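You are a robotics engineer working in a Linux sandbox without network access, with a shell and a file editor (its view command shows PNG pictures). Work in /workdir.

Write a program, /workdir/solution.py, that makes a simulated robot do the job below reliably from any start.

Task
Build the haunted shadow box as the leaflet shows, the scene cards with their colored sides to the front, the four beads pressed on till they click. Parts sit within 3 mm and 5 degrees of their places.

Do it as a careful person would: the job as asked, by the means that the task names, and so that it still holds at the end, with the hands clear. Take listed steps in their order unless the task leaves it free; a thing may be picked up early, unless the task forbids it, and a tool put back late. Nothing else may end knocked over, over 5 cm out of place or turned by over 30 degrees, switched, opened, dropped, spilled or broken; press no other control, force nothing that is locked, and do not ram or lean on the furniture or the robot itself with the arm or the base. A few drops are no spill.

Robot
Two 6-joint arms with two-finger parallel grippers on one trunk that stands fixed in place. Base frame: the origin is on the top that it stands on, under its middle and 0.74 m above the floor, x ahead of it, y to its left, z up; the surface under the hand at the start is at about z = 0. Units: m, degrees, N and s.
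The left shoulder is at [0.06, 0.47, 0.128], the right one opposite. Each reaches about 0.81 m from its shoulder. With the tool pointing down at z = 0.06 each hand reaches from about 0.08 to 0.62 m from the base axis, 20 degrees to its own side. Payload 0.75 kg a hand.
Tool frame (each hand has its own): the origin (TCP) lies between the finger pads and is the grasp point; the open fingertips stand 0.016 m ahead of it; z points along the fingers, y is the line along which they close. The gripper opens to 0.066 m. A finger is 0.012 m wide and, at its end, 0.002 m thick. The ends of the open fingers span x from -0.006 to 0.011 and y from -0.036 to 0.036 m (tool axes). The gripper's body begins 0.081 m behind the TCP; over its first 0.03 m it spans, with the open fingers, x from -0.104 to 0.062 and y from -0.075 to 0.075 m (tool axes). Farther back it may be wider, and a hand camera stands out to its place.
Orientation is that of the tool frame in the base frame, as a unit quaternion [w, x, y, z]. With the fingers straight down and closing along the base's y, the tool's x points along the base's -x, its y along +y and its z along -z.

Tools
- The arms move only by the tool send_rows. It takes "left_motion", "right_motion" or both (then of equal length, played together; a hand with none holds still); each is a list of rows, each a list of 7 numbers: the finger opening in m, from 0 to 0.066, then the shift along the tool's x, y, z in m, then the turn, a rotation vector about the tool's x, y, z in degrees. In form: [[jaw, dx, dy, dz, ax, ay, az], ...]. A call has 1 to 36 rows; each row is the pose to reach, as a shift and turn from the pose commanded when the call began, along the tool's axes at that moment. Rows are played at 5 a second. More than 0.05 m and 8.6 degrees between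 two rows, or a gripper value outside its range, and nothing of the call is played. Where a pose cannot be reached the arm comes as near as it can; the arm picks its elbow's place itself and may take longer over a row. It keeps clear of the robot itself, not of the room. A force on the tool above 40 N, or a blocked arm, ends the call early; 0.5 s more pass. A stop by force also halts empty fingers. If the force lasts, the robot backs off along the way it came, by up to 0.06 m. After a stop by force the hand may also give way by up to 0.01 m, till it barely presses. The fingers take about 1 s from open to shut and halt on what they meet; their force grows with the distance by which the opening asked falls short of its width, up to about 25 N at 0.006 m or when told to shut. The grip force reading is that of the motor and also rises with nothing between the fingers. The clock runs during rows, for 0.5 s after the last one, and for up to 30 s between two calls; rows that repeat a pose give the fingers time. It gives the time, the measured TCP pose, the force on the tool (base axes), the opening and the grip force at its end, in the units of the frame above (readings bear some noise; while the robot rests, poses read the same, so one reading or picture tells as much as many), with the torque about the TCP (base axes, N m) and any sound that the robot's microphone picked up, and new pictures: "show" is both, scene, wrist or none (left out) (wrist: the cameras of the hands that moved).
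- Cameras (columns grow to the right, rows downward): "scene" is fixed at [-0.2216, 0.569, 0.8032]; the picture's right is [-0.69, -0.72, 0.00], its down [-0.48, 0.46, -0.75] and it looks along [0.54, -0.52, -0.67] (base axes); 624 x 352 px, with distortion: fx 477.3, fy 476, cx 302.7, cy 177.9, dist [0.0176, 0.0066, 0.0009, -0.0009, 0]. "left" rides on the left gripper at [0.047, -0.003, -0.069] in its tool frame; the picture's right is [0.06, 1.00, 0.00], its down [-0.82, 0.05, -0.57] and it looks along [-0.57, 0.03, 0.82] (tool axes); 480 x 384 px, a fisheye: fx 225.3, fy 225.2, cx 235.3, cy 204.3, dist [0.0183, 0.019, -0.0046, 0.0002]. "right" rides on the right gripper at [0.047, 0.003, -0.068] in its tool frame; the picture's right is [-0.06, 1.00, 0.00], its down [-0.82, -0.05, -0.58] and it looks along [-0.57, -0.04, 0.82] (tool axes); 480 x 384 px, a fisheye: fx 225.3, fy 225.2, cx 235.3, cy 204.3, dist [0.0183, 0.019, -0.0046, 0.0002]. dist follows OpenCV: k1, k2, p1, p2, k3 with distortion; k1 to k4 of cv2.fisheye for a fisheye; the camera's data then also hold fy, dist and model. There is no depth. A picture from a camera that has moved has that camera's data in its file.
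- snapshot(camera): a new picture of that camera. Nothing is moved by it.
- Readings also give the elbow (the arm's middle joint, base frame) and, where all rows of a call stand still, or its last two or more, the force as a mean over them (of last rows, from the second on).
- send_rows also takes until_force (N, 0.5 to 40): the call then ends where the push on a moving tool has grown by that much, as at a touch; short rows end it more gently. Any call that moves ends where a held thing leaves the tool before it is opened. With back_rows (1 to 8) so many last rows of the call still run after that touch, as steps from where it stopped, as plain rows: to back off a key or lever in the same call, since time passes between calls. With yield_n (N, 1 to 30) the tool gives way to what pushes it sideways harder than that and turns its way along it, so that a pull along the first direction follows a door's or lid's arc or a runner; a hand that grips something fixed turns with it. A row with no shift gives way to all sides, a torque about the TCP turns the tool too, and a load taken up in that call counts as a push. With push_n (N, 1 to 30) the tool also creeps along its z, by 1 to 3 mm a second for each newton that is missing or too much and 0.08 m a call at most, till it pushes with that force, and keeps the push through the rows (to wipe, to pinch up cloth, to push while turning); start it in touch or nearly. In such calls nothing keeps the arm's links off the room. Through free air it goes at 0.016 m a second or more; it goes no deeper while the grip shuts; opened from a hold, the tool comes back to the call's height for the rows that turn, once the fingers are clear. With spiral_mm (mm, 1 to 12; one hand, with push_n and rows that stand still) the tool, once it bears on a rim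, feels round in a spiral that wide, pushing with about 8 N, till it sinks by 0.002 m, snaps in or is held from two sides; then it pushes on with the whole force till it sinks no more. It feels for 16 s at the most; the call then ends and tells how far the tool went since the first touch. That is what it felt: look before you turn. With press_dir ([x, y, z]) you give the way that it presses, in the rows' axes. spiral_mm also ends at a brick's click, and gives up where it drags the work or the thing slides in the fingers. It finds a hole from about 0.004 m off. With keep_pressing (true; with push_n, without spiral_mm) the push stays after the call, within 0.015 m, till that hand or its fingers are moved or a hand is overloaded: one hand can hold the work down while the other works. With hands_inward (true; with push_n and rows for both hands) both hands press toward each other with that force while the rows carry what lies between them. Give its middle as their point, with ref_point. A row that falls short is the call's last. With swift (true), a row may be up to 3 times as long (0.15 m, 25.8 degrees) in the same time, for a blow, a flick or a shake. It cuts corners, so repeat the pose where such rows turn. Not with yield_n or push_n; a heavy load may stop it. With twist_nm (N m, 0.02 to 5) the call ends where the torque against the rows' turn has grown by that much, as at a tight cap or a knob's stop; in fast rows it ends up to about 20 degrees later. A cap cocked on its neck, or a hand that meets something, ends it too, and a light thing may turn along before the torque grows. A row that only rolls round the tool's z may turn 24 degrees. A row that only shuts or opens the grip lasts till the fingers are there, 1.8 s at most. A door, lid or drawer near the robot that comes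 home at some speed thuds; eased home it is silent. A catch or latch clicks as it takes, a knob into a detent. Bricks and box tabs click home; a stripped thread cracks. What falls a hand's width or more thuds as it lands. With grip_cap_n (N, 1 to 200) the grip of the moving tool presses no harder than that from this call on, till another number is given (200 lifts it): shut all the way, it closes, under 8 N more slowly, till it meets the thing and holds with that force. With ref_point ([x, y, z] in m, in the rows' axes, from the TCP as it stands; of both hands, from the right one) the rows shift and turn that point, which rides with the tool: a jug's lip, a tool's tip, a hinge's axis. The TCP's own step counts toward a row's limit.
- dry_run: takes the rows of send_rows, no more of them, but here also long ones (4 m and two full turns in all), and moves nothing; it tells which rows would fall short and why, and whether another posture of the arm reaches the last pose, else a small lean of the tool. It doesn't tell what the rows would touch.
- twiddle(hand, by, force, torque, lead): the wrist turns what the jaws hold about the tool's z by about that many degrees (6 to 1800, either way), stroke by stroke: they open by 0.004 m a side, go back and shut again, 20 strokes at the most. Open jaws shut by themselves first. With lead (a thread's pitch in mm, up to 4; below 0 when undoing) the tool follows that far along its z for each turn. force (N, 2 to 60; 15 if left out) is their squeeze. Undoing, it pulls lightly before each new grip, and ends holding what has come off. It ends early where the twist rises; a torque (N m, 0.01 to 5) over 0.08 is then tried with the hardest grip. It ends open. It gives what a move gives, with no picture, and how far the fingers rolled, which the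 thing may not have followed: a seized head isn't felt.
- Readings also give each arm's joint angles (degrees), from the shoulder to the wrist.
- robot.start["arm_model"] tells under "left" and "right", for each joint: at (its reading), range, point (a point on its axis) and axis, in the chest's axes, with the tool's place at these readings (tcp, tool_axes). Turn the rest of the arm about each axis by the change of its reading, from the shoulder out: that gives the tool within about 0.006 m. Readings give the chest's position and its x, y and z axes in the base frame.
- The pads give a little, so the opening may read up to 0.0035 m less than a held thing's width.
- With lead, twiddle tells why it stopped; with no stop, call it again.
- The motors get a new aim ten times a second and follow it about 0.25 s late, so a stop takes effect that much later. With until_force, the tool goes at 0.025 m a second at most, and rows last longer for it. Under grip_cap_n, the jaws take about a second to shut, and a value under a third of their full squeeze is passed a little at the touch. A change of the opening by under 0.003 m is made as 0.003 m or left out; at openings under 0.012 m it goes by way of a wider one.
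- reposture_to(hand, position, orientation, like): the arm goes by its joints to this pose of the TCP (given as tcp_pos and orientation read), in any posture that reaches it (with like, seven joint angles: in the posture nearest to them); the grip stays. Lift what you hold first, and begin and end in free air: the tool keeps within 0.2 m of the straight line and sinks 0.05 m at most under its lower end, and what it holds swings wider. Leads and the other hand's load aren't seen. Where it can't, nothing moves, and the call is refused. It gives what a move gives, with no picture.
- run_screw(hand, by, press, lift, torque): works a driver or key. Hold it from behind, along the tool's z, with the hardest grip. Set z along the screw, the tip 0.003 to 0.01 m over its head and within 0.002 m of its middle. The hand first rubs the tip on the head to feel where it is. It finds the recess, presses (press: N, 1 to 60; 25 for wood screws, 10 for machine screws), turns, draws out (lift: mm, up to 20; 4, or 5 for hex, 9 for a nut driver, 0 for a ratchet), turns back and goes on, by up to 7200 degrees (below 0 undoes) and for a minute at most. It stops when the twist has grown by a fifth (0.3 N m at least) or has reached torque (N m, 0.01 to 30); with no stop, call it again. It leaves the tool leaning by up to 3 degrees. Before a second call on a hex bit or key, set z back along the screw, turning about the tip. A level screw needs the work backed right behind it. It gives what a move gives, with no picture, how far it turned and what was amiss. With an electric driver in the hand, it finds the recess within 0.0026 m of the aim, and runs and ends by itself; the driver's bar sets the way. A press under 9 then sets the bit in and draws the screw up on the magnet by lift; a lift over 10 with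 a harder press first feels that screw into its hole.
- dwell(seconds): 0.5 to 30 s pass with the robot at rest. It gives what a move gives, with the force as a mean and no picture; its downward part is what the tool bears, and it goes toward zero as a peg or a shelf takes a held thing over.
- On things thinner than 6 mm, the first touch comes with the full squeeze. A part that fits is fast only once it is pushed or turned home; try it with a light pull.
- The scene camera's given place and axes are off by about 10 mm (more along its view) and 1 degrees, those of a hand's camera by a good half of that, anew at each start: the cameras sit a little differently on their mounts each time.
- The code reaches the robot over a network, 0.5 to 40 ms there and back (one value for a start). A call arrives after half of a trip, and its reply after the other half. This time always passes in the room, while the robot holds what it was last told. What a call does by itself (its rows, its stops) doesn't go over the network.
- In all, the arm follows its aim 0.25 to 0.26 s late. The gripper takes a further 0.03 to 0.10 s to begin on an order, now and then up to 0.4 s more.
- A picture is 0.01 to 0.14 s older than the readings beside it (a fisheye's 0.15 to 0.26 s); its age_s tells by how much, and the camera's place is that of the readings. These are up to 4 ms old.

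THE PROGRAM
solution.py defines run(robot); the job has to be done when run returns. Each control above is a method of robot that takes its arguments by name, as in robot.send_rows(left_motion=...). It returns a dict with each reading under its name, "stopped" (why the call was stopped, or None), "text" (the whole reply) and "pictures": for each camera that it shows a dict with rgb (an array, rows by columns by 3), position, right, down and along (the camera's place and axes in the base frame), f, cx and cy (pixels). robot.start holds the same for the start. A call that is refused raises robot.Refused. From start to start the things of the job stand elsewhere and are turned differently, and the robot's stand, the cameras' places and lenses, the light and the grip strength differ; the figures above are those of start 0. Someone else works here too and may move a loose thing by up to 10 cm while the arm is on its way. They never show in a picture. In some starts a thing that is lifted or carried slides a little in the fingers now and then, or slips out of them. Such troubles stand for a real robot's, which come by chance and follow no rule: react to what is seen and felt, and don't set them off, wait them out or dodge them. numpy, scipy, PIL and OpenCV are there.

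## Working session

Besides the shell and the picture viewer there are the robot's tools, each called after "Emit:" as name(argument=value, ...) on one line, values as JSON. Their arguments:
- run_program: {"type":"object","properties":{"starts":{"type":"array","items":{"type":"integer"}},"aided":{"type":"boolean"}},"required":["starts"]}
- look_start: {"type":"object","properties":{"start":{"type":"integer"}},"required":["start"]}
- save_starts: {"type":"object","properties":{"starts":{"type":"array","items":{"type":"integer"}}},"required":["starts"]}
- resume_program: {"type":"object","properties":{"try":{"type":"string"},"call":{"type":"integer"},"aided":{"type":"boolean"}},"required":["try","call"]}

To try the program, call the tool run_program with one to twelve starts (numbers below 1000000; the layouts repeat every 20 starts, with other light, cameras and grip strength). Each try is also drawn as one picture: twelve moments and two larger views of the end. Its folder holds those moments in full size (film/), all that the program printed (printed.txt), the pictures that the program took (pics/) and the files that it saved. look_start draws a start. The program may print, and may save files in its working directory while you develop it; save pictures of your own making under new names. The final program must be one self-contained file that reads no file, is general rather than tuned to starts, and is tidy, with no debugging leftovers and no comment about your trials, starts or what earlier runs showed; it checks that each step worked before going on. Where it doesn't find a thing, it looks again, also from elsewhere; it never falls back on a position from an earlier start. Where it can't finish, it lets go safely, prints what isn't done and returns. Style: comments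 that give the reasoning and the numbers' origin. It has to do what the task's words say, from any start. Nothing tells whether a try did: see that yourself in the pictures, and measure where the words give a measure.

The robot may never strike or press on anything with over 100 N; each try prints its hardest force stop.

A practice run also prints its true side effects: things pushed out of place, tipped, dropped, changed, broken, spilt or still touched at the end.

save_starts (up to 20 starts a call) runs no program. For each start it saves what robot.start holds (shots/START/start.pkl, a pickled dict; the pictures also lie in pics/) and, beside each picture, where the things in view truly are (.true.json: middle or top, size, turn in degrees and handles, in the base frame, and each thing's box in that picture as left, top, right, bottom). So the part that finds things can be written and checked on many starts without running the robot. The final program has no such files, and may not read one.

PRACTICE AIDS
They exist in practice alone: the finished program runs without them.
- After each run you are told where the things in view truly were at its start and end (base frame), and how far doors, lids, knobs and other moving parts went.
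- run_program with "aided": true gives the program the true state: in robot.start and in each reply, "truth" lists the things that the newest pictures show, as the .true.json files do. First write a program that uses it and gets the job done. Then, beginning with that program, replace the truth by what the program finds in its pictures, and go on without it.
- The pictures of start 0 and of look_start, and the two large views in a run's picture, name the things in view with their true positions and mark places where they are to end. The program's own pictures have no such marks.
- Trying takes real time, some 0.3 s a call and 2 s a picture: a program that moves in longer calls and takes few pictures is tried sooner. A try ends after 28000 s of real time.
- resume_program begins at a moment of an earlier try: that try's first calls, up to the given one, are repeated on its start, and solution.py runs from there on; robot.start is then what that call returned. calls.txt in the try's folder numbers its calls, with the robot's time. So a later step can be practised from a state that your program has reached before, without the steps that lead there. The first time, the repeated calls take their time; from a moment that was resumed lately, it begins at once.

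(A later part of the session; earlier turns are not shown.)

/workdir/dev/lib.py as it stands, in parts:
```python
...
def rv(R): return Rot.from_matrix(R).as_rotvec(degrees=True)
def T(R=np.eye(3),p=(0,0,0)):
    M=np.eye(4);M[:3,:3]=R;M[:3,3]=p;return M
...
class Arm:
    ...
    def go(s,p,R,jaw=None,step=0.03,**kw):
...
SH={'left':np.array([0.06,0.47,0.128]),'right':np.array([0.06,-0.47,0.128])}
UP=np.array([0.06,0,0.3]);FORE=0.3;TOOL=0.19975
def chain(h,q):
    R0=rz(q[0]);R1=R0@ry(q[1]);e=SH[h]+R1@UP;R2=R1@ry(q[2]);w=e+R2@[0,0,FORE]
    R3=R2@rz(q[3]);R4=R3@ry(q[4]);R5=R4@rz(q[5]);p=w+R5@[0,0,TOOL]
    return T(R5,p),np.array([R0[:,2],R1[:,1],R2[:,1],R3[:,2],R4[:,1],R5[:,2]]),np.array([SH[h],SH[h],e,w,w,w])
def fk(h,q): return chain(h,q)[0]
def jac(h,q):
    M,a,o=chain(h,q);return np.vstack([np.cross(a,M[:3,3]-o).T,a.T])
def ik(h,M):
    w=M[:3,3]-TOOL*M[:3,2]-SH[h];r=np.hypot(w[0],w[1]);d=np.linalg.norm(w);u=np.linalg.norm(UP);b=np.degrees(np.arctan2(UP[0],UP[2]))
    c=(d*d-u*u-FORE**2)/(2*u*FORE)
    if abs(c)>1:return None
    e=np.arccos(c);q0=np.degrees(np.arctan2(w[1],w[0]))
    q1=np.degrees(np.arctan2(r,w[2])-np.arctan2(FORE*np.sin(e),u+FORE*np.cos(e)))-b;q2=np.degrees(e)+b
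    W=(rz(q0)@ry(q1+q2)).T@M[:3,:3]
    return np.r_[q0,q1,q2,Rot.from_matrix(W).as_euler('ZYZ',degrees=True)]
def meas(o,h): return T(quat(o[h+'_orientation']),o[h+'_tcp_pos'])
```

Emit:
run_program(starts=[0])

```text
start 0: the program ran to its end; ended at 207 s after 160 calls; force stops 0; side effects: none; picture: runs/005_start0/film.png
truly, at the start (base frame, m): shadow box base middle [0.336, -0.047, 0.073], turned -86.0 degrees; grooved wall middle [0.261, 0.33, 0.067], turned -90.0 degrees; grooved wall middle [0.385, 0.33, 0.067], turned -90.0 degrees; white scene card middle [0.371, 0.195, 0.059], turned -90.0 degrees; green scene card middle [0.231, 0.195, 0.059], turned -90.0 degrees; black scene card middle [0.415, 0.195, 0.059], turned -90.0 degrees; purple scene card middle [0.323, 0.195, 0.059], turned -90.0 degrees; blue scene card middle [0.277, 0.195, 0.059], turned -90.0 degrees; battery candle middle [0.364, -0.415, 0.041], turned -82.0 degrees; battery candle middle [0.432, -0.406, 0.041], turned -82.0 degrees; shadow box roof middle [0.372, -0.277, 0.032], turned -82.0 degrees; ghost figure middle [0.283, -0.351, 0.032], turned -82.0 degrees; pumpkin figure middle [0.266, -0.226, 0.03], turned -82.0 degrees; cat figure middle [0.275, -0.288, 0.034], turned -82.0 degrees; bat figure middle [0.292, -0.418, 0.027], turned -82.0 degrees; cap bead middle [0.217, -0.242, 0.028], turned 98.0 degrees
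truly, at the end (base frame, m): shadow box base middle [0.336, -0.047, 0.073], turned -86.0 degrees; grooved wall middle [0.261, 0.33, 0.067], turned -90.0 degrees; grooved wall middle [0.385, 0.33, 0.067], turned -90.0 degrees; white scene card middle [0.371, 0.195, 0.059], turned -90.0 degrees; green scene card middle [0.231, 0.195, 0.059], turned -90.0 degrees; black scene card middle [0.415, 0.195, 0.059], turned -90.0 degrees; purple scene card middle [0.323, 0.195, 0.059], turned -90.0 degrees; blue scene card middle [0.277, 0.195, 0.059], turned -90.0 degrees; battery candle middle [0.364, -0.415, 0.041], turned -82.0 degrees; battery candle middle [0.432, -0.406, 0.041], turned -82.0 degrees; shadow box roof middle [0.372, -0.277, 0.032], turned -82.0 degrees; ghost figure middle [0.283, -0.351, 0.032], turned -82.0 degrees; pumpkin figure middle [0.266, -0.226, 0.03], turned -82.0 degrees; cat figure middle [0.275, -0.288, 0.034], turned -82.0 degrees; bat figure middle [0.292, -0.418, 0.027], turned -82.0 degrees; cap bead middle [0.217, -0.242, 0.028], turned 98.0 degrees
xxxxxxxxxxxxxxxxxxxxxxxxxxxxxxxxxxxxxxxxxxxxxxxxxxxxxxxxxxxxxxxxxxxxxxxxxxxxxxxxxxxxxxxxxxxxxxxxxxxxxxxxxxxxxxxxxxxxxxxxxxxxxxxxxxxxxxxxxxxxxxxxxxxxxxxxxxxxxxxxxxxxxxxxxxxxxxxxxxxxxxxxxxxxxxxxxxxxxxxxxxxxxxxxxxxxxxxxxxxxxxxxxxxxxxxxxxxxxxxxxxxxxxxxxxxxxxxxxxxxxxxxxxxxxxxxxxxxxxxxxxxxxxxxxxxxxxxxxxxxxxxxxxxxxxxxxxxxxxxxxxxxxxxxxxxxxxxxxxxxxxxxxxxxxxxxxxxxxxxxxxxxxxxxxxxxxxxxxxxxxxxxxxxxxxxxxxxxxxxxxxxxxxxxxxxxxxxxxxxxxxxxxxxxxxxxxxxxxxxxxxxxxxxxxxxxxxxxxxxxxxxxxxxxxxxxxxxxxxxxxxxxxxxxxxxxxxxxxxxxxxxxxxxxxxxxxxxxxxxxxxxxxxxxxxxxxxxxxxxxxxxxxxxxxxxxxxxxxxxxxxxxxxxxxxxxxxxxxxxxxxxxxxxxxxxxxxxxxxxxxxxxxxxxxxxxxxxxxxxxxxxxxxxxxxxxxxxxxxxxxxxxxxxxxxxxxxxxxxxxxxxxxxxxxxxxxxxxxxxxxxxxxxxxxxxxxxxxxxxxxxxxxxxxxxxxxxxxxxxxxxxxxxxxxxxxxxxxxxxxxxxxxxxxxxxxxxxxxxxxxxxxxxxxxxxxxxxxxxxxxxxxxxxxxxxxxxxxxxxxxxxxxxxxxxxxxxxxxxxxxxxxxxxxxxxxxxxxxxxxxxxxxxxxxxxxxxxxxxxxxxxxxxxxxxxxxxxxxxxxxxxxxxxxxxxxxxxxxxxxxxxxxxxxxxxxxxxxxxxxxxxxxxxxxxxxxxxxxxxxxxxxxxxxxxxxxxxxxxxxxxxxxxxxxxxxxxxxxxxxxxxxxxxxxxxxxxxxxxxxxxxxxxxxxxxxxxxxxxxxxxxxxxxxxxxxxxxxxxxxxxxxxxxxxxxxxxxxxxxxxxxxxxxxxxxxxxxxxxxxxxxxxxxxxxxxxxxxxxxxxxxxxxxxxxxxxxxxxxxxxxxxxxxxxxxxxxxxxxxxxxxxxxxxxxxxxxxxxxxxxxxxxxxxxxxxxxxxxxxxxxxxxxxxxxxxxxxxxxxxxxxxxxxxxxxxxxxxxxxxxxxxxxxxxxxxxxxxxxxxxxxxxxxxxxxxxxxxxxxxxxxxxxxxxxxxxxxxxxxxxxxxxxxxxxxxxxxxx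xxxxxxxxxxxxxxxxxxxxxxxxxxxxxxxxxxxxxxxxxxxxxxxxxxxxxxxxxxxxxxxxxxxxxxxxxxxxxxxxxxxxxxxxxxxxxxxxxxxxxxxxxxxxxxxxxxxxxxxxxxxxxxxxxxxxxxxxxxxxxxxxxxxxxxxxxxxxxxxxxxxxxxxxxxxxxxxxxxxxxxxxxxxxxxxxxxxxxxxxxxxxxxxxxxxxxxxxxxxxxxxxxxxxxxxxxxxxxxxxxxxxxxxxxxxxxxxxxxxxxxxxxxxxxxxxxxxxxxxxxxxxxxxxxxxxxxxxxxxxxxxxxxxxxxxxxxxxxxxxxxxxxxxxxxxxxxxxxxxxxxxxxxxxxxxxxxxxxxxxxxxxxxxxxxxxxxxxxxxxxxxxxxxxxxxxxxxxxxxxxxxxxxxxxxxxxxxxxxxxxxxxxxxxxxxxxxxxxxxxxxxxxxxxxxxxxxxxxxxxxxxxxxxxxxxxxxxxxxxxxxxxxxxxxxxxxxxxxxxxxxxxxxxxxxxxxxxxxxxxxxxxxxxxxxxxxxxxxxxxxxxxxxxxxxxxxxxxxxxxxxxxxxxxxxxxxxxxxxxxxxxxxxxxxxxxxxxxxxxxxxxxxxxxxxxxxxxxxxxxxxxxxxxxxxxxxxxxxxxxxxxxxxxxxxxxxxxxxxxxxxxxxxxxxxxxxxxxxxxxxxxxxxxxxxxxxxxxxxxxxxxxxxxxxxxxxxxxxxxxxxxxxxxxxxxxxxxxxxxxxxxxxxxxxxxxxxxxxxxxxxxxxxxxxxxxxxxxxxxxxxxxxxxxxxxxxxxxxxxxxxxxxxxxxxxxxxxxxxxxxxxxxxxxxxxxxxxxxxxxxxxxxxxxxxxxxxxxxxxxxxxxxxxxxxxxxxxxxxxxxxxxxxxxxxxxxxxxxxxxxxxxxxxxxxxxxxxxxxxxxxxxxxxxxxxxxxxxxxxxxxxxxxxxxxxxxxxxxxxxxxxxxxxxxxxxxxxxxxxxxxxxxxxxxxxxxxxxxxxxxxxxxxxxxxxxxxxxxxxxxxxxxxxxxxxxxxxxxxxxxxxxxxxxxxxxxxxxxxxxxxxxxxxxxxxxxxxxxxxxxxxxxxxxxxxxxxxxxxxxxxxxxxxxxxxxxxxxxxxxxxxxxxxxxxxxxxxxxxxxxxxxxxxxxxxxxxxxxxxxxxxxxxxxxxxxxxxxxxxxxxxxxxxxxxxxxxxxxxxxxx
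```

```bash
cd /workdir/dev; head -8 ../runs/005_start0/printed.txt | cut -c1-600; python3 -c "import matplotlib; print(matplotlib.__version__)"; python3 -c "import numba"; which gcc; python3 -c "
from lib import *
np.set_printoptions(precision=2,suppress=True,linewidth=170)
rec=pickle.load(open('../runs/005_start0/rec.pkl','rb'))
for h,q,o in rec[:24]+rec[77:90]:
    qm=ik(h,meas(o,h));J=jac(h,qm);tau=-J.T@np.r_[o.get(h+'_mean force',o[h+'_ft_force']),o[h+'_torque']]
    print(h[0],q,qm-q,tau)
"
```

```text
left hand would fall short: row 1 (row 1: joint 5 at its end (1 is at the shoulder); short by 0.312 m and 0.0 degrees; no clear posture reaches the last pose from here)
{'stopped': None, 'text': 'every row is in reach', 'every row is in reach': '', 'pictures': {}}
[[-0.60402277  0.76604444  0.21984631  0.39706917]
 [ 0.71984631  0.64278761 -0.26200263  0.0682966 ]
 [-0.34202014  0.         -0.93969262  0.24343491]
 [ 0.          0.          0.          1.        ]]
time: 1.8
left_tcp_pos: [0.3951, 0.0698, 0.2318]
l [-49.96  19.98  62.12   0.06  77.68   0.22] [-0.12  0.59  0.81 -0.03  0.28 -0.29] [ 0.19 -0.58 -1.76  0.15 -1.29  0.04]
l [-49.18  20.32  61.85  -1.46  76.96   0.24] [-0.3   0.55  0.91  0.33  0.39 -0.17] [ 0.29 -0.63 -1.97  0.06 -1.49 -0.  ]
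l [-53.92  20.03  60.37  -4.24  74.89  -1.04] [ 0.27  0.81  0.91 -0.13  0.23  0.28] [ 0.03 -0.95 -2.02 -0.08 -1.39 -0.05]
l [-53.4   20.21  60.51  -3.    74.8   -0.73] [-0.28  0.82  0.6   0.06  0.37 -0.21] [ 0.19 -0.57 -1.95  0.07 -1.49  0.01]
l [-52.16  20.25  60.21  -4.54  74.21  -0.22] [-0.21  0.87  0.72  0.17  0.32  0.02] [ 0.22 -0.8  -1.68  0.05 -1.18  0.06]
l [-52.24  20.18  60.36  -3.76  74.71   0.02] [-0.16  0.9   0.61  0.03 -0.14 -0.3 ] [-0.18 -0.03 -0.13 -0.   -0.08  0.03]
l [-52.41  20.12  60.81  -1.6   73.53   1.83] [ 0.06  0.99  0.1  -0.37  0.54 -0.08] [-0.02  0.36  0.43  0.05  0.16  0.02]
l [-49.48  21.04  61.25  -2.69  79.81   9.49] [-0.23  0.82  0.01  0.21  0.2  -0.25] [0.1  0.65 0.35 0.03 0.04 0.03]
l [-48.99  21.18  61.39  -3.15  79.63   8.94] [-0.34  0.77 -0.2   0.3   0.36 -0.08] [ 0.28  0.81  0.79  0.09  0.25 -0.01]
l [-50.38  21.3   61.7   -1.44  77.1    6.72] [ 0.11  0.65  0.02 -0.11  0.28  0.44] [-0.21  0.79  0.64 -0.11  0.13 -0.05]
l [-50.38  21.3   61.7   -1.44  77.1    6.72] [ 0.11  0.73 -0.02 -0.15  0.36  0.44] [-0.04  0.62  0.21  0.03 -0.14  0.  ]
l [-50.47  20.96  62.05  -1.59  77.38   5.89] [ 0.18  1.11 -0.21 -0.    0.3   0.25] [-0.06  0.72  0.87 -0.06  0.46 -0.07]
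l [-49.48  21.34  62.27  -4.08  77.51   6.12] [-0.19  0.68  0.69  0.08 -0.07 -0.01] [ 0.17  0.64  0.99  0.02  0.59 -0.05]
l [-47.52  20.46  64.43  -8.95  74.91   9.25] [-0.05  1.59  0.22 -0.03  0.07 -0.32] [ 0.01  0.54  1.78  0.06  1.23 -0.01]
l [-47.75  20.77  64.22  -8.44  74.99   7.67] [ 0.17  1.25  0.67 -0.06 -0.18  0.3 ] [-0.43  0.18  1.04 -0.09  0.88 -0.03]
l [-49.26  21.08  64.35  -5.    73.78  10.28] [ 0.14  0.88  0.65 -0.07  0.1  -0.21] [0.04 0.05 0.15 0.08 0.05 0.08]
l [-49.42  21.25  64.03  -4.95  74.36   9.87] [ 0.13  0.73  0.91  0.15 -0.37 -0.01] [-0.18 -0.08 -0.05 -0.08  0.03 -0.05]
l [-49.38  20.92  63.35  -6.13  75.32  10.07] [ 0.11  1.09  1.07 -0.11  0.12 -0.1 ] [ 0.12 -0.59 -0.65 -0.02 -0.31  0.03]
l [-49.77  19.53  64.26 -10.64  72.74  11.55] [ 0.08  2.01  0.06  0.41  0.54 -0.32] [-0.19 -0.12  1.25  0.03  1.11  0.03]
l [-50.47  19.65  63.93  -9.51  73.22  10.52] [ 0.12  1.78  0.55  0.14  0.36 -0.17] [-0.21 -0.85 -0.25 -0.1   0.11 -0.04]
l [-49.73  19.23  64.59  -7.11  75.39  11.79] [-0.46  1.77  0.38 -0.19 -0.18 -0.39] [-0.12  0.33  2.1   0.13  1.72  0.06]
l [-49.73  19.23  64.59  -7.11  75.39  11.79] [-0.43  1.7   0.49 -0.2  -0.21 -0.36] [-0.06  0.38  2.06  0.11  1.65  0.04]
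l [-49.52  19.46  64.34  -7.25  75.57  10.15] [-0.29  1.46  0.75  0.04  0.02  0.08] [ 0.21 -0.33  0.59  0.11  0.61 -0.05]
l [-50.42  19.61  63.91  -7.76  74.56   9.46] [0.   1.28 0.92 0.31 0.44 0.06] [ 0.02 -0.98 -1.35 -0.11 -0.74 -0.06]
r [54.55 15.25 68.19 -0.18 81.26 -0.21] [0.3  0.57 0.93 0.07 0.13 0.29] [ 0.07 -0.64 -1.96 -0.04 -1.31 -0.06]
r [53.92 15.17 68.56 -1.29 83.48 -1.26] [ 0.41  0.66  0.57 -0.02 -0.13  0.78] [ 0.06  0.08  0.48 -0.04  0.4  -0.07]
r [55.93 15.8  68.32  3.16 77.13  4.29] [ 0.14  0.29  0.8  -0.45  0.36  0.02] [-0.03  0.26 -0.25  0.08 -0.42  0.09]
r [55.82 15.63 68.42  3.48 77.88  5.06] [ 0.19  0.47  0.78 -0.16 -0.22 -0.18] [0.14 0.52 0.84 0.15 0.49 0.08]
r [56.82 16.33 68.06  3.35 79.22  4.52] [-0.05  0.12  1.09  0.05  0.03  0.37] [ 0.09  0.09 -0.5   0.04 -0.4  -0.06]
r [56.73 16.28 68.2   2.95 79.09  3.57] [ 0.06  0.12  1.07  0.09 -0.26  0.31] [ 0.03  0.68  0.37 -0.08  0.01 -0.07]
r [56.02 16.57 68.15  3.6  77.62  0.89] [ 0.32 -0.08  1.18 -0.39 -0.31  0.27] [-0.06  0.77  0.71 -0.04  0.18 -0.06]
r [53.82 17.79 69.42  4.57 74.65  0.28] [ 0.02  0.2   0.66 -0.04 -0.18  0.1 ] [-0.2   0.95  0.9  -0.13  0.27 -0.06]
r [53.85 17.45 68.83  3.6  75.07  1.16] [ 0.    0.57  1.17 -0.08  0.19 -0.16] [ 0.14 -0.88 -1.97  0.12 -1.22  0.06]
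r [54.12 18.04 68.51  2.73 67.77  1.97] [-0.33  0.75  0.79  0.25  0.18 -0.48] [ 0.19 -0.61 -1.68  0.09 -1.18  0.03]
r [54.12 18.04 68.51  2.73 67.77  1.97] [-0.29  0.74  0.79  0.15  0.07 -0.31] [ 0.01 -0.24 -1.12  0.07 -0.86  0.05]
r [54.38 18.06 68.37  2.52 68.57  1.07] [-0.27  0.71  0.98  0.   -0.17  0.36] [ 0.02 -0.28 -0.99 -0.05 -0.66 -0.05]
r [54.01 17.63 68.82  2.27 68.76  1.13] [ 0.11  1.06  0.81  0.15 -0.37  0.07] [ 0.04  0.42  0.98 -0.07  0.67 -0.03]Traceback (most recent call last):
  File "<string>", line 1, in <module>
    import matplotlib; print(matplotlib.__version__)
    ^^^^^^^^^^^^^^^^^
ModuleNotFoundError: No module named 'matplotlib'
Traceback (most recent call last):
  File "<string>", line 1, in <module>
    import numba
ModuleNotFoundError: No module named 'numba'
which: no gcc in (/usr/local/sbin:/usr/local/bin:/usr/sbin:/usr/bin:/sbin:/bin)
```

```bash
cd /workdir/dev; ls -la --time-style=full-iso ../runs/005_start0 | cut -c30-; python3 -c "
import lib
from lib import *
from scipy.optimize import least_squares
np.set_printoptions(precision=2,suppress=True,linewidth=170)
rec=pickle.load(open('../runs/005_start0/rec.pkl','rb'))
rec+=[(p['hand'],None,p['read']) for p in pickle.load(open('../runs/004_start0/log.pkl','rb'))]*5
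def qread(o,h):
    j=np.array(o[h+'_joint angles'])[[0,1,3,4,5,6]]
    return j*([-1,1,1,-1,1,-1] if h=='left' else 1)
def f(x):
    lib.UP[:]=[x[0],0,x[1]];lib.FORE=x[2];lib.TOOL=x[3];lib.SH['left'][[0,2]]=x[4:6];lib.SH['right'][[0,2]]=x[4:6]
    r=[]
    for h,q,o in rec:
        M,a,p=chain(h,qread(o,h));r+=list(M[:3,3]-o[h+'_tcp_pos'])+list(p[2]-o[h+'_elbow'])
    return np.array(r)*1000
s=least_squares(f,[0.06,.3,.3,.2,0.06,0.128]);print(s.x*1000,f(s.x).reshape(-1,6).std(0),f(s.x).reshape(-1,6).mean(0))
for h in ('left','right'):
  print(np.array([rv(fk(h,qread(o,h))[:3,:3]@meas(o,h)[:3,:3].T) for hh,q,o in rec if hh==h]).mean(0))
  print(np.array([(fk(h,qread(o,h))[:3,3]-meas(o,h)[:3,3])*1000 for hh,q,o in rec if hh==h]).mean(0))
for h,q,o in rec[:14]: print(o['left_tcp_pos'],o['left_elbow'],o['left_joint angles'],o['chest position'],o['right_tcp_pos'],o['right_elbow'],o['right_joint angles'])
"
```

```text
096 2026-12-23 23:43:34.617219428 +0000 .
096 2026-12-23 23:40:29.037211601 +0000 ..
269 1970-01-01 00:00:00.000000000 +0000 calls.txt
096 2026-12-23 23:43:34.597219427 +0000 film
411 1970-01-01 00:00:00.000000000 +0000 film.png
096 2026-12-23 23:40:29.525630333 +0000 pics
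053 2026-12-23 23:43:21.941218893 +0000 printed.txt
137 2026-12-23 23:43:21.940095053 +0000 rec.pkl
202 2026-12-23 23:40:29.040599496 +0000 solution.py
[ 59.61 299.85 300.   199.81  60.03 128.22] [0.26 0.26 0.32 0.31 0.33 0.33] [ 0.    0.01 -0.01 -0.    0.01  0.01]
[ 0.04  0.02 -0.04]
[-0.03  0.01 -0.  ]
[-0.02  0.02  0.04]
[ 0.04  0.   -0.01]
[0.3958, 0.0688, 0.2324] [0.1642, 0.3458, 0.3879] [50.1, 20.7, 0.0, 62.8, -0.1, 78.1, 0.0] [0.0, -0.0001, 0.128] [0.2872, -0.3041, 0.3192] [0.058, -0.471, 0.4338] [36.1, -11.7, 0.0, 85.2, 0.1, 107.6, 35.9]
[0.3989, 0.0675, 0.2314] [0.166, 0.346, 0.387] [49.5, 21.0, 0.0, 62.6, 1.2, 77.5, -0.2] [0.0, -0.0001, 0.128] [0.2872, -0.3041, 0.3193] [0.058, -0.471, 0.4338] [36.1, -11.7, 0.0, 85.2, 0.1, 107.6, 35.9]
[0.3666, 0.0287, 0.2446] [0.1561, 0.3389, 0.3871] [53.7, 20.9, 0.0, 61.1, 4.3, 75.2, 0.8] [0.0, -0.0001, 0.128] [0.2873, -0.3041, 0.3193] [0.058, -0.471, 0.4338] [36.1, -11.7, 0.0, 85.2, 0.1, 107.6, 35.9]
[0.3706, 0.0308, 0.2435] [0.157, 0.338, 0.3869] [53.6, 21.1, 0.0, 61.1, 3.1, 75.2, 0.8] [0.0, -0.0001, 0.128] [0.2873, -0.3041, 0.3193] [0.058, -0.471, 0.4338] [36.1, -11.7, 0.0, 85.2, 0.1, 107.6, 35.9]
[0.3784, 0.033, 0.245] [0.1597, 0.34, 0.3861] [52.4, 21.2, 0.0, 60.8, 4.3, 74.6, 0.2] [0.0, -0.0001, 0.128] [0.2873, -0.3041, 0.3194] [0.058, -0.471, 0.4338] [36.1, -11.7, 0.0, 85.2, 0.1, 107.6, 35.9]
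[0.3796, 0.0343, 0.2449] [0.1597, 0.34, 0.3861] [52.4, 21.2, 0.0, 60.8, 3.8, 74.6, 0.2] [0.0, -0.0001, 0.128] [0.2873, -0.3041, 0.3194] [0.058, -0.471, 0.4338] [36.1, -11.7, 0.0, 85.1, 0.1, 107.6, 35.8]
[0.3859, 0.0368, 0.2454] [0.1597, 0.34, 0.3861] [52.4, 21.2, 0.0, 60.8, 1.9, 74.1, -1.8] [0.0, -0.0001, 0.128] [0.2873, -0.3041, 0.3194] [0.058, -0.471, 0.4338] [36.1, -11.7, 0.0, 85.1, 0.1, 107.6, 35.8]
[0.3918, 0.0654, 0.229] [0.1692, 0.342, 0.3839] [49.7, 22.0, 0.0, 61.0, 2.6, 80.2, -9.3] [0.0, -0.0001, 0.128] [0.2873, -0.3041, 0.3194] [0.058, -0.471, 0.4338] [36.0, -11.7, 0.0, 85.1, 0.1, 107.6, 35.8]
[0.3938, 0.0665, 0.2288] [0.1689, 0.3432, 0.3839] [49.3, 22.1, 0.0, 61.0, 2.9, 80.1, -9.0] [0.0, -0.0001, 0.128] [0.2873, -0.3041, 0.3194] [0.058, -0.471, 0.4338] [36.0, -11.7, 0.0, 85.1, 0.1, 107.6, 35.8]
[0.3952, 0.0584, 0.228] [0.1668, 0.3411, 0.3839] [50.3, 22.1, 0.0, 61.6, 1.6, 77.5, -7.3] [0.0, -0.0001, 0.128] [0.2873, -0.3041, 0.3195] [0.058, -0.471, 0.4338] [36.0, -11.7, 0.0, 85.1, 0.1, 107.6, 35.8]
[0.3951, 0.0583, 0.2275] [0.1668, 0.3411, 0.3839] [50.3, 22.1, 0.0, 61.6, 1.6, 77.5, -7.3] [0.0, -0.0001, 0.128] [0.2873, -0.3041, 0.3195] [0.058, -0.471, 0.4338] [36.0, -11.7, 0.0, 85.1, 0.2, 107.6, 35.8]
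[0.3942, 0.059, 0.2259] [0.1668, 0.3411, 0.3839] [50.3, 22.1, 0.0, 61.8, 1.6, 77.6, -6.2] [0.0, -0.0001, 0.128] [0.2874, -0.3041, 0.3195] [0.058, -0.471, 0.4338] [36.0, -11.7, 0.0, 85.1, 0.2, 107.6, 35.8]
[0.3909, 0.0593, 0.22] [0.169, 0.3419, 0.384] [49.7, 22.1, 0.0, 62.8, 4.0, 77.5, -6.2] [0.0, -0.0001, 0.128] [0.2874, -0.3042, 0.3195] [0.058, -0.471, 0.4338] [36.0, -11.7, 0.0, 85.1, 0.2, 107.6, 35.8]
[0.3956, 0.0582, 0.2135] [0.1743, 0.346, 0.3829] [47.6, 22.2, 0.0, 64.5, 9.0, 75.0, -9.0] [0.0, -0.0001, 0.128] [0.2874, -0.3042, 0.3195] [0.058, -0.471, 0.4338] [36.0, -11.7, 0.0, 85.1, 0.2, 107.6, 35.8]
```

```bash
cd /workdir/dev; sed -i 's/^UP=.*/UP=np.array([0.05955,0,0.3]);FORE=0.3;TOOL=0.1998/' lib.py; cat >> lib.py <<'EOF'
def qread(o,h):
    j=np.array(o[h+'_joint angles'])[[0,1,3,4,5,6]]
    return j*([-1,1,1,-1,1,-1] if h=='left' else 1)
def qest(o,h):
    q=qread(o,h);M=fk(h,q);J=jac(h,q)*np.pi/180;N=meas(o,h)
    e=np.r_[N[:3,3]-M[:3,3],np.radians(rv(N[:3,:3]@M[:3,:3].T))];w=1/np.array([1e-4]*3+[1e-3]*3)
    A=np.vstack([J*w[:,None],np.eye(6)/0.06]);return q+np.linalg.lstsq(A,np.r_[e*w,np.zeros(6)],rcond=None)[0]
def plot(series,path,cols=3,size=(560,300)):
    W=np.full((size[1]*(-(-len(series)//cols)),size[0]*cols,3),255,np.uint8)
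    for i,(title,x,y,*rest) in enumerate(series):
        x=np.array(x,float);y=np.array(y,float);ox,oy=i%cols*size[0],i//cols*size[1]
        X=(ox+40+(x-x.min())/(np.ptp(x)+1e-9)*(size[0]-60)).astype(int);Y=(oy+size[1]-25-(y-y.min())/(np.ptp(y)+1e-9)*(size[1]-55)).astype(int)
        for a,b in zip(X,Y):cv2.circle(W,(a,b),2,(200,0,0),-1)
        if rest:cv2.polylines(W,[np.c_[X,Y].astype(np.int32)],False,(180,180,180))
        cv2.putText(W,f'{title} x[{x.min():.2f},{x.max():.2f}] y[{y.min():.2f},{y.max():.2f}]',(ox+5,oy+15),0,0.5,(0,0,0))
        cv2.rectangle(W,(ox,oy),(ox+size[0],oy+size[1]),(0,0,0))
    cv2.imwrite(path,W)
EOF
python3 -c "
from lib import *
np.set_printoptions(precision=2,suppress=True,linewidth=170)
rec=pickle.load(open('../runs/005_start0/rec.pkl','rb'))
S=[]
for h in ('left','right'):
    C=np.array([q for hh,q,o in rec if hh==h]);Q=np.array([qest(o,h) for hh,q,o in rec if hh==h])
    for j in range(6): S.append((f'{h} {j} dq vs err',np.clip(np.diff(Q[:,j]),-.7,.7),(Q-C)[1:,j]))
    print(np.array([meas(o,h)[:3,3]-fk(h,qest(o,h))[:3,3] for hh,q,o in rec if hh==h]).std(0)*1000)
plot(S,'../v/b.png',3,(500,260))
"
```

```text
[0.02 0.02 0.02]
[0.02 0.03 0.02]
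```

View /workdir/v/b.png

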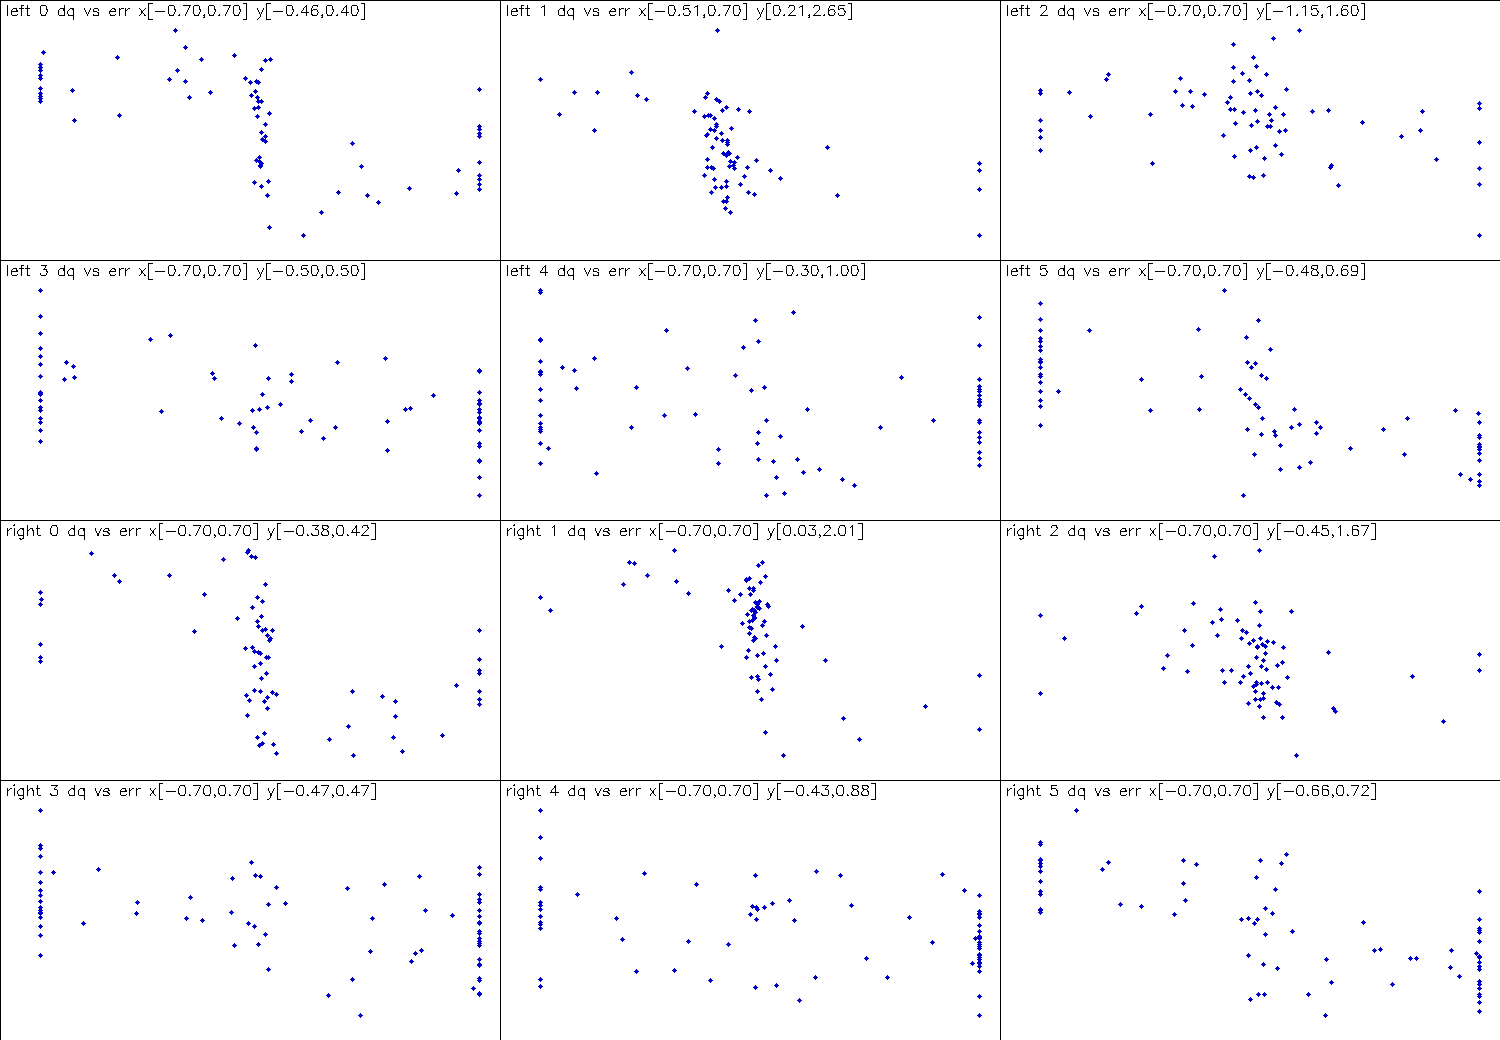

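```bash
cd /workdir; cat > solution.py <<'EOF'
import sys; sys.path.insert(0,'/workdir/dev')
from lib import *
def run(robot):
    sys.stdout=open('dbg.txt','w')
    log=[];rec=[]
    R=Arm(robot,'right',log);A=R
    q0=np.array([55,15,68,0,80,0.]);h='right';M=fk(h,q0)
    o=robot.reposture_to(hand=h,position=list(M[:3,3]),orientation=list(np.roll(Rot.from_matrix(M[:3,:3]).as_quat(),1)))
    A.p=M[:3,3];A.R=M[:3,:3]
    def g(q,tag,**kw):
        M=fk(h,q);o=A.go(M[:3,3],M[:3,:3],**kw);rec.append((tag,q.copy(),{k:v for k,v in o.items() if k!='pictures'}))
    q=q0.copy()
    for k in range(50):
        q=q+(1 if k<20 else -1)*np.array([.05,.12,.12,.1,.1,.1]);g(q,'ramp')
    for k in range(12):
        g(q0+(k%2)*np.array([2,3,3,2,2,2]),'rep')
    for k in range(12):
        g(q0+(k%2)*np.array([2,3,3,2,2,2]),'slow',step=0.004)
    pickle.dump(rec,open('rec.pkl','wb'))
EOF
```

```text
(no output)
```

Emit:
run_program(starts=[0,5])

```text
start 0: the program ran to its end; ended at 119 s after 75 calls; force stops 0; side effects: none; picture: runs/006_start0/film.png
truly, at the start (base frame, m): shadow box base middle [0.336, -0.047, 0.073], turned -86.0 degrees; grooved wall middle [0.261, 0.33, 0.067], turned -90.0 degrees; grooved wall middle [0.385, 0.33, 0.067], turned -90.0 degrees; white scene card middle [0.371, 0.195, 0.059], turned -90.0 degrees; green scene card middle [0.231, 0.195, 0.059], turned -90.0 degrees; black scene card middle [0.415, 0.195, 0.059], turned -90.0 degrees; purple scene card middle [0.323, 0.195, 0.059], turned -90.0 degrees; blue scene card middle [0.277, 0.195, 0.059], turned -90.0 degrees; battery candle middle [0.364, -0.415, 0.041], turned -82.0 degrees; battery candle middle [0.432, -0.406, 0.041], turned -82.0 degrees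; shadow box roof middle [0.372, -0.277, 0.032], turned -82.0 degrees; ghost figure middle [0.283, -0.351, 0.032], turned -82.0 degrees; pumpkin figure middle [0.266, -0.226, 0.03], turned -82.0 degrees; cat figure middle [0.275, -0.288, 0.034], turned -82.0 degrees; bat figure middle [0.292, -0.418, 0.027], turned -82.0 degrees; cap bead middle [0.217, -0.242, 0.028], turned 98.0 degrees
truly, at the end (base frame, m): shadow box base middle [0.336, -0.047, 0.073], turned -86.0 degrees; grooved wall middle [0.261, 0.33, 0.067], turned -90.0 degrees; grooved wall middle [0.385, 0.33, 0.067], turned -90.0 degrees; white scene card middle [0.371, 0.195, 0.059], turned -90.0 degrees; green scene card middle [0.231, 0.195, 0.059], turned -90.0 degrees; black scene card middle [0.415, 0.195, 0.059], turned -90.0 degrees; purple scene card middle [0.323, 0.195, 0.059], turned -90.0 degrees; blue scene card middle [0.277, 0.195, 0.059], turned -90.0 degrees; battery candle middle [0.364, -0.415, 0.041], turned -82.0 degrees; battery candle middle [0.432, -0.406, 0.041], turned -82.0 degrees; shadow box roof middle [0.372, -0.277, 0.032], turned -82.0 degrees; ghost figure middle [0.283, -0.351, 0.032], turned -82.0 degrees; pumpkin figure middle [0.266, -0.226, 0.03], turned -82.0 degrees; cat figure middle [0.275, -0.288, 0.034], turned -82.0 degrees; bat figure middle [0.292, -0.418, 0.027], turned -82.0 degrees; cap bead middle [0.217, -0.242, 0.028], turned 98.0 degrees

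start 5: the program ran to its end; ended at 117 s after 75 calls; force stops 0; side effects: none; picture: runs/006_start5/film.png
truly, at the start (base frame, m): shadow box base middle [0.293, -0.034, 0.073], turned -89.0 degrees; grooved wall middle [0.261, 0.33, 0.067], turned -90.0 degrees; grooved wall middle [0.385, 0.33, 0.067], turned -90.0 degrees; white scene card middle [0.371, 0.195, 0.059], turned -90.0 degrees; green scene card middle [0.231, 0.195, 0.059], turned -90.0 degrees; black scene card middle [0.415, 0.195, 0.059], turned -90.0 degrees; purple scene card middle [0.323, 0.195, 0.059], turned -90.0 degrees; blue scene card middle [0.277, 0.195, 0.059], turned -90.0 degrees; battery candle middle [0.319, -0.422, 0.041], turned -98.0 degrees; battery candle middle [0.387, -0.432, 0.041], turned -98.0 degrees; shadow box roof middle [0.365, -0.291, 0.032], turned -98.0 degrees; ghost figure middle [0.259, -0.338, 0.032], turned -98.0 degrees; pumpkin figure middle [0.278, -0.213, 0.03], turned -98.0 degrees; cat figure middle [0.268, -0.275, 0.034], turned -98.0 degrees; bat figure middle [0.249, -0.405, 0.027], turned -98.0 degrees; cap bead middle [0.226, -0.214, 0.028], turned 82.0 degrees
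truly, at the end (base frame, m): shadow box base middle [0.293, -0.034, 0.073], turned -89.0 degrees; grooved wall middle [0.261, 0.33, 0.067], turned -90.0 degrees; grooved wall middle [0.385, 0.33, 0.067], turned -90.0 degrees; white scene card middle [0.371, 0.195, 0.059], turned -90.0 degrees; green scene card middle [0.231, 0.195, 0.059], turned -90.0 degrees; black scene card middle [0.415, 0.195, 0.059], turned -90.0 degrees; purple scene card middle [0.323, 0.195, 0.059], turned -90.0 degrees; blue scene card middle [0.277, 0.195, 0.059], turned -90.0 degrees; battery candle middle [0.319, -0.422, 0.041], turned -98.0 degrees; battery candle middle [0.387, -0.432, 0.041], turned -98.0 degrees; shadow box roof middle [0.365, -0.291, 0.032], turned -98.0 degrees; ghost figure middle [0.259, -0.338, 0.032], turned -98.0 degrees; pumpkin figure middle [0.278, -0.213, 0.03], turned -98.0 degrees; cat figure middle [0.268, -0.275, 0.034], turned -98.0 degrees; bat figure middle [0.249, -0.405, 0.027], turned -98.0 degrees; cap bead middle [0.226, -0.214, 0.028], turned 82.0 degrees
```

```bash
cd /workdir/dev; ls -d ../runs/*; python3 -c "
from lib import *
np.set_printoptions(precision=2,suppress=True,linewidth=170)
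S=[];h='right'
for r in ('006_start0','007_start5'):
    rec=pickle.load(open(f'../runs/{r}/rec.pkl','rb'))
    C=np.array([q for hh,q,o in rec if hh=='ramp']);Q=np.array([qest(o,h) for hh,q,o in rec if hh=='ramp'])
    for j in range(6): S.append((f'{j} cmd vs q',C[:,j],Q[:,j],1))
    for t,q,o in rec:
        if t!='ramp' and r[2]=='6': print(t,qest(o,h)-q,(o[h+'_tcp_pos']-fk(h,q)[:3,3])*1000)
plot(S,'../v/b.png',3,(500,260))
"
```

```text
../runs/002_start2
../runs/003_start0
../runs/004_start0
../runs/005_start0
../runs/006_start0
../runs/006_start5
rep [-0.23  0.43  0.66 -0.03 -0.29 -0.49] [ 1.78 -1.19 -7.56]
rep [-0.51  0.47  0.4  -0.12 -0.32 -0.72] [ 4.17 -2.28 -6.13]
rep [ 0.12  1.5   1.4   0.01 -0.01  0.24] [ -1.52  -0.29 -21.46]
rep [-0.22  0.56  0.28 -0.13  0.25 -0.39] [ 1.37 -2.18 -6.43]
rep [0.16 1.86 0.94 0.12 0.42 0.21] [ -1.82   0.51 -22.06]
rep [-0.29  0.59 -0.28 -0.16  0.09 -0.6 ] [ 3.27 -0.48 -3.43]
rep [0.15 1.8  0.31 0.   0.79 0.21] [ -1.12   0.71 -18.16]
rep [-0.28  0.19  0.6  -0.02 -0.32 -0.55] [ 1.67 -1.88 -4.93]
rep [-0.18  1.54  1.    0.09  0.1  -0.19] [  0.88  -0.89 -19.46]
rep [-0.42  0.5  -0.5   0.11  0.5  -0.76] [ 2.97 -1.18 -1.53]
rep [0.12 1.65 1.12 0.07 0.15 0.06] [ -1.42   0.31 -21.26]
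rep [-0.03  0.19  0.51 -0.1  -0.18 -0.05] [ 0.07 -1.08 -4.43]
slow [0.09 1.85 0.58 0.11 0.4  0.18] [ -0.62   1.11 -19.76]
slow [-0.24  0.44  0.18 -0.16 -0.31 -0.34] [ 2.77 -0.48 -4.53]
slow [0.19 1.82 0.66 0.09 0.35 0.2 ] [ -1.32   1.51 -19.96]
slow [-0.33  0.24  0.81 -0.01 -0.23 -0.27] [ 1.47 -2.88 -6.53]
slow [ 0.07  1.87  0.7   0.26  0.47 -0.01] [ -1.22   0.81 -20.76]
slow [-0.38  0.09  0.71  0.03 -0.53 -0.33] [ 2.37 -2.08 -4.63]
slow [0.15 1.64 1.12 0.21 0.39 0.2 ] [ -2.42   0.01 -21.26]
slow [-0.16  0.43  0.13  0.02  0.32 -0.08] [ 0.47 -1.48 -4.53]
slow [-0.01  1.6   1.02  0.29  0.29  0.02] [ -1.22  -0.19 -20.26]
slow [-0.15  0.23  0.44 -0.06 -0.16 -0.1 ] [ 0.87 -1.28 -4.43]
slow [ 0.24  1.22  1.5   0.11 -0.31  0.32] [ -2.52   0.71 -19.36]
slow [-0.32  0.4   0.37  0.   -0.13 -0.34] [ 2.07 -1.68 -5.43]Traceback (most recent call last):
  File "<string>", line 6, in <module>
    rec=pickle.load(open(f'../runs/{r}/rec.pkl','rb'))
                    ~~~~^^^^^^^^^^^^^^^^^^^^^^^^^^^^^
FileNotFoundError: [Errno 2] No such file or directory: '../runs/007_start5/rec.pkl'
```

View /workdir/v/b.png

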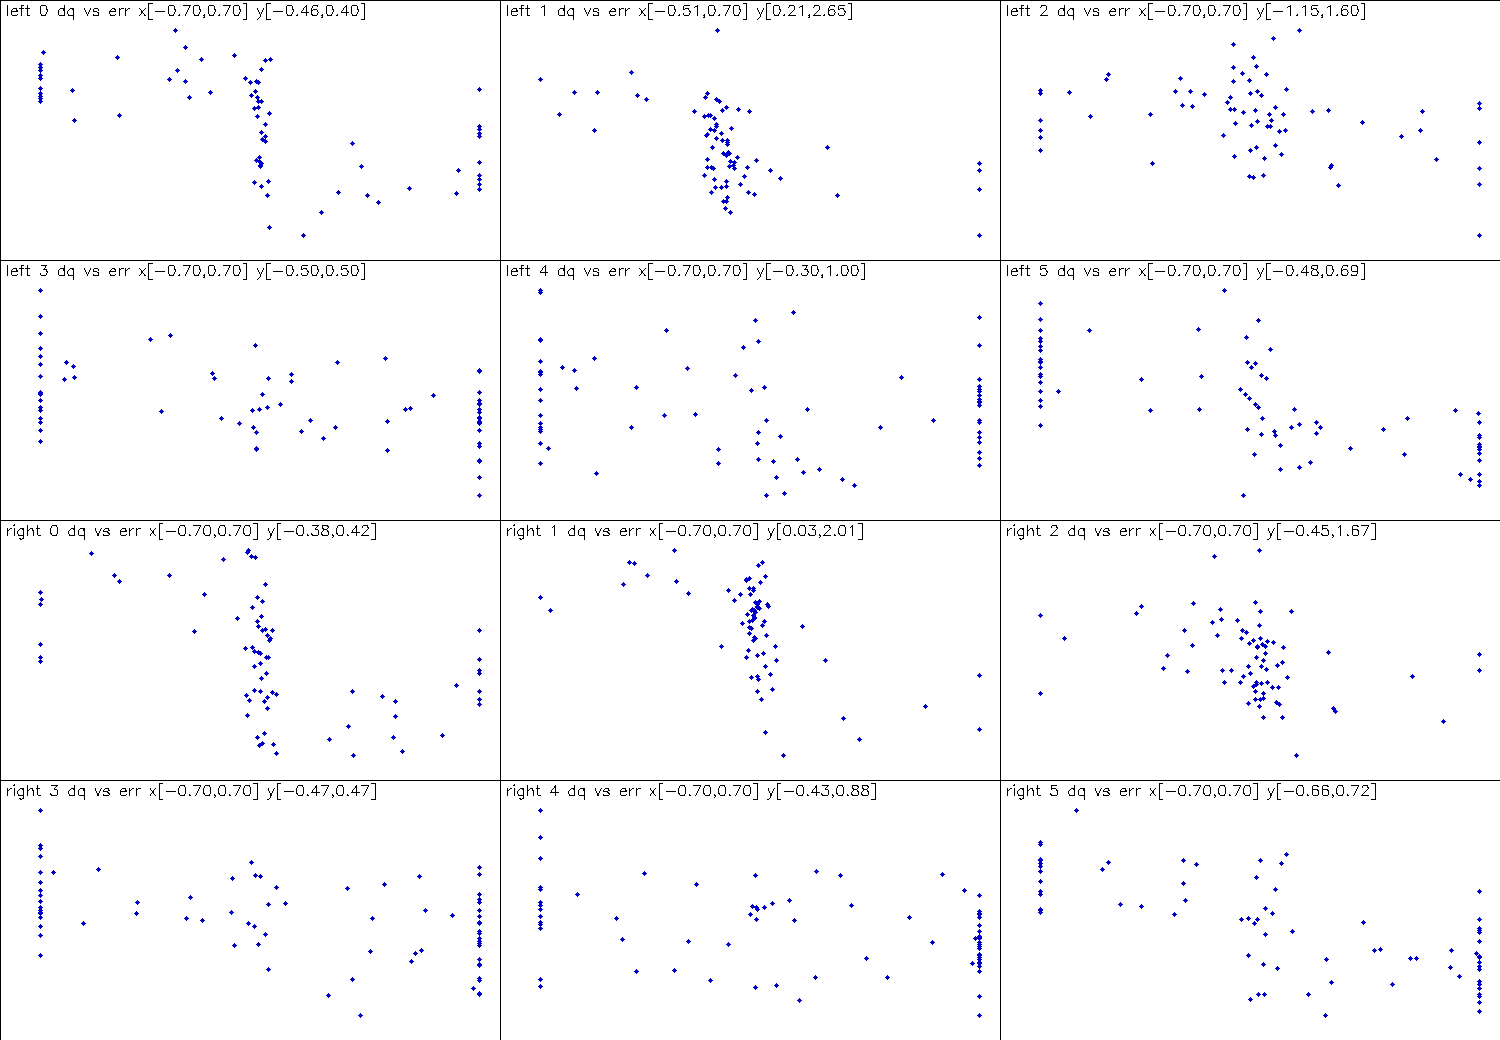

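```bash
cd /workdir/dev; ls -la --time-style=full-iso ../runs/006*/{solution.py,rec.pkl} | cut -c30-; python3 -c "
from lib import *
np.set_printoptions(precision=2,suppress=True,linewidth=170)
S=[];h='right'
for r in ('006_start0','006_start5'):
    rec=pickle.load(open(f'../runs/{r}/rec.pkl','rb'))
    C=np.array([q for hh,q,o in rec if hh=='ramp']);Q=np.array([qest(o,h) for hh,q,o in rec if hh=='ramp'])
    for j in range(6): S.append((f'{j} cmd vs q',C[:,j],Q[:,j],1))
    if r[-1]=='0':
      for t,q,o in rec[:50:2]: print(qest(o,h)-q,(o[h+'_tcp_pos']-fk(h,q)[:3,3])*1000,o[h+'_mean force'],o[h+'_torque'])
plot(S,'../v/b.png',3,(440,220))
"
```

```text
17 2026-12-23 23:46:52.848277696 +0000 ../runs/006_start0/rec.pkl
34 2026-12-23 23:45:14.051441051 +0000 ../runs/006_start0/solution.py
00 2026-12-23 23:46:56.618413633 +0000 ../runs/006_start5/rec.pkl
34 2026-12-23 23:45:17.225361591 +0000 ../runs/006_start5/solution.py
[ 0.01  0.49  0.92 -0.1   0.11  0.26] [-0.96 -1.79 -9.98] [-3.17, -5.02, -3.16] [0.08, -0.01, -0.07]
[-0.12  0.65  0.56  0.18  0.23 -0.24] [-0.31 -1.18 -9.25] [-2.91, -4.17, -1.75] [0.03, -0.07, -0.04]
[-0.2   0.59  0.39 -0.09  0.21 -0.43] [ 1.26 -1.74 -7.64] [-1.59, -2.83, -1.09] [0.0, -0.04, 0.08]
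[-0.28  0.41  0.23 -0.1  -0.13 -0.09] [ 2.55 -1.07 -4.75] [0.78, -0.06, 1.89] [0.03, -0.09, 0.09]
[-0.25  0.5   0.42 -0.17 -0.2  -0.18] [ 2.35 -1.27 -6.59] [1.74, 1.7, 2.44] [-0.11, 0.03, 0.04]
[-0.2   0.33  0.57  0.1  -0.21 -0.29] [ 0.87 -1.15 -6.05] [0.11, 0.22, 1.49] [0.0, -0.01, 0.01]
[-0.22  0.73  0.3   0.19  0.09 -0.43] [ 1.01 -0.69 -8.03] [-1.43, -2.56, -0.34] [0.0, -0.11, -0.02]
[-0.19  0.49  0.33 -0.07 -0.21 -0.46] [ 1.76 -0.7  -5.94] [-0.44, -0.92, 0.89] [0.12, -0.02, 0.1]
[-0.16  0.63  0.25 -0.14  0.17 -0.25] [ 1.23 -1.38 -6.87] [-0.87, -1.78, -0.12] [0.06, -0.04, 0.06]
[-0.21  0.48  0.15 -0.06 -0.13 -0.49] [ 2.02 -0.54 -4.82] [0.88, 0.79, 2.36] [-0.05, 0.01, 0.03]
[-0.2   0.73  0.4   0.13  0.13 -0.49] [ 0.62 -1.24 -8.52] [-1.84, -3.56, -0.94] [0.0, 0.02, 0.03]
[-0.1   0.98  0.63 -0.1   0.02 -0.28] [  0.63  -1.18 -11.97] [0.19, 0.17, 0.0] [0.0, 0.08, 0.0]
[-0.01  1.2   0.86 -0.07  0.05 -0.03] [ -0.34  -1.1  -15.24] [-1.71, -2.46, -1.87] [0.09, -0.01, -0.01]
[ 0.08  1.42  0.8  -0.15  0.2   0.12] [ -0.79  -0.79 -16.93] [-0.36, -1.02, -2.0] [-0.03, 0.09, 0.01]
[0.12 1.65 0.85 0.09 0.25 0.35] [ -1.63  -0.05 -19.25] [-0.74, -0.3, -2.17] [0.01, -0.04, -0.06]
[ 0.16  1.86  0.7   0.13  0.26 -0.01] [ -1.45   1.03 -20.19] [-1.15, -0.53, -2.86] [0.09, 0.01, -0.07]
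[ 0.06  1.7   0.84 -0.06  0.19  0.05] [ -0.45  -0.07 -19.65] [0.76, 1.36, -1.75] [-0.07, -0.01, 0.0]
[0.18 1.9  0.52 0.12 0.55 0.26] [ -1.64   1.06 -19.84] [0.13, 0.36, -1.68] [-0.05, 0.06, -0.07]
[0.23 1.79 0.62 0.07 0.26 0.47] [ -1.51   1.82 -19.35] [0.98, 2.48, -0.48] [-0.03, 0.06, -0.08]
[0.16 1.65 0.82 0.15 0.21 0.13] [ -1.56   1.11 -19.38] [1.05, 2.22, -1.26] [-0.07, 0.03, -0.05]
[0.25 1.84 0.67 0.01 0.39 0.31] [ -1.59   1.53 -20.34] [-0.53, -0.63, -3.22] [0.01, -0.06, -0.02]
[ 0.33  1.64  0.84 -0.05 -0.04  0.52] [ -1.5    2.48 -19.31] [1.72, 2.98, 0.04] [0.02, -0.03, -0.02]
[ 0.3   1.6   1.   -0.02  0.11  0.62] [ -1.89   1.66 -20.11] [-0.35, 0.02, -2.17] [0.1, -0.02, -0.03]
[0.12 1.8  0.74 0.16 0.33 0.09] [ -0.86   1.57 -20.53] [-0.07, 0.86, -2.24] [-0.09, 0.04, -0.04]
[ 0.19  1.51  0.81  0.1  -0.14  0.31] [ -0.62   2.62 -18.07] [2.2, 3.84, 0.2] [-0.03, -0.01, -0.07]
```

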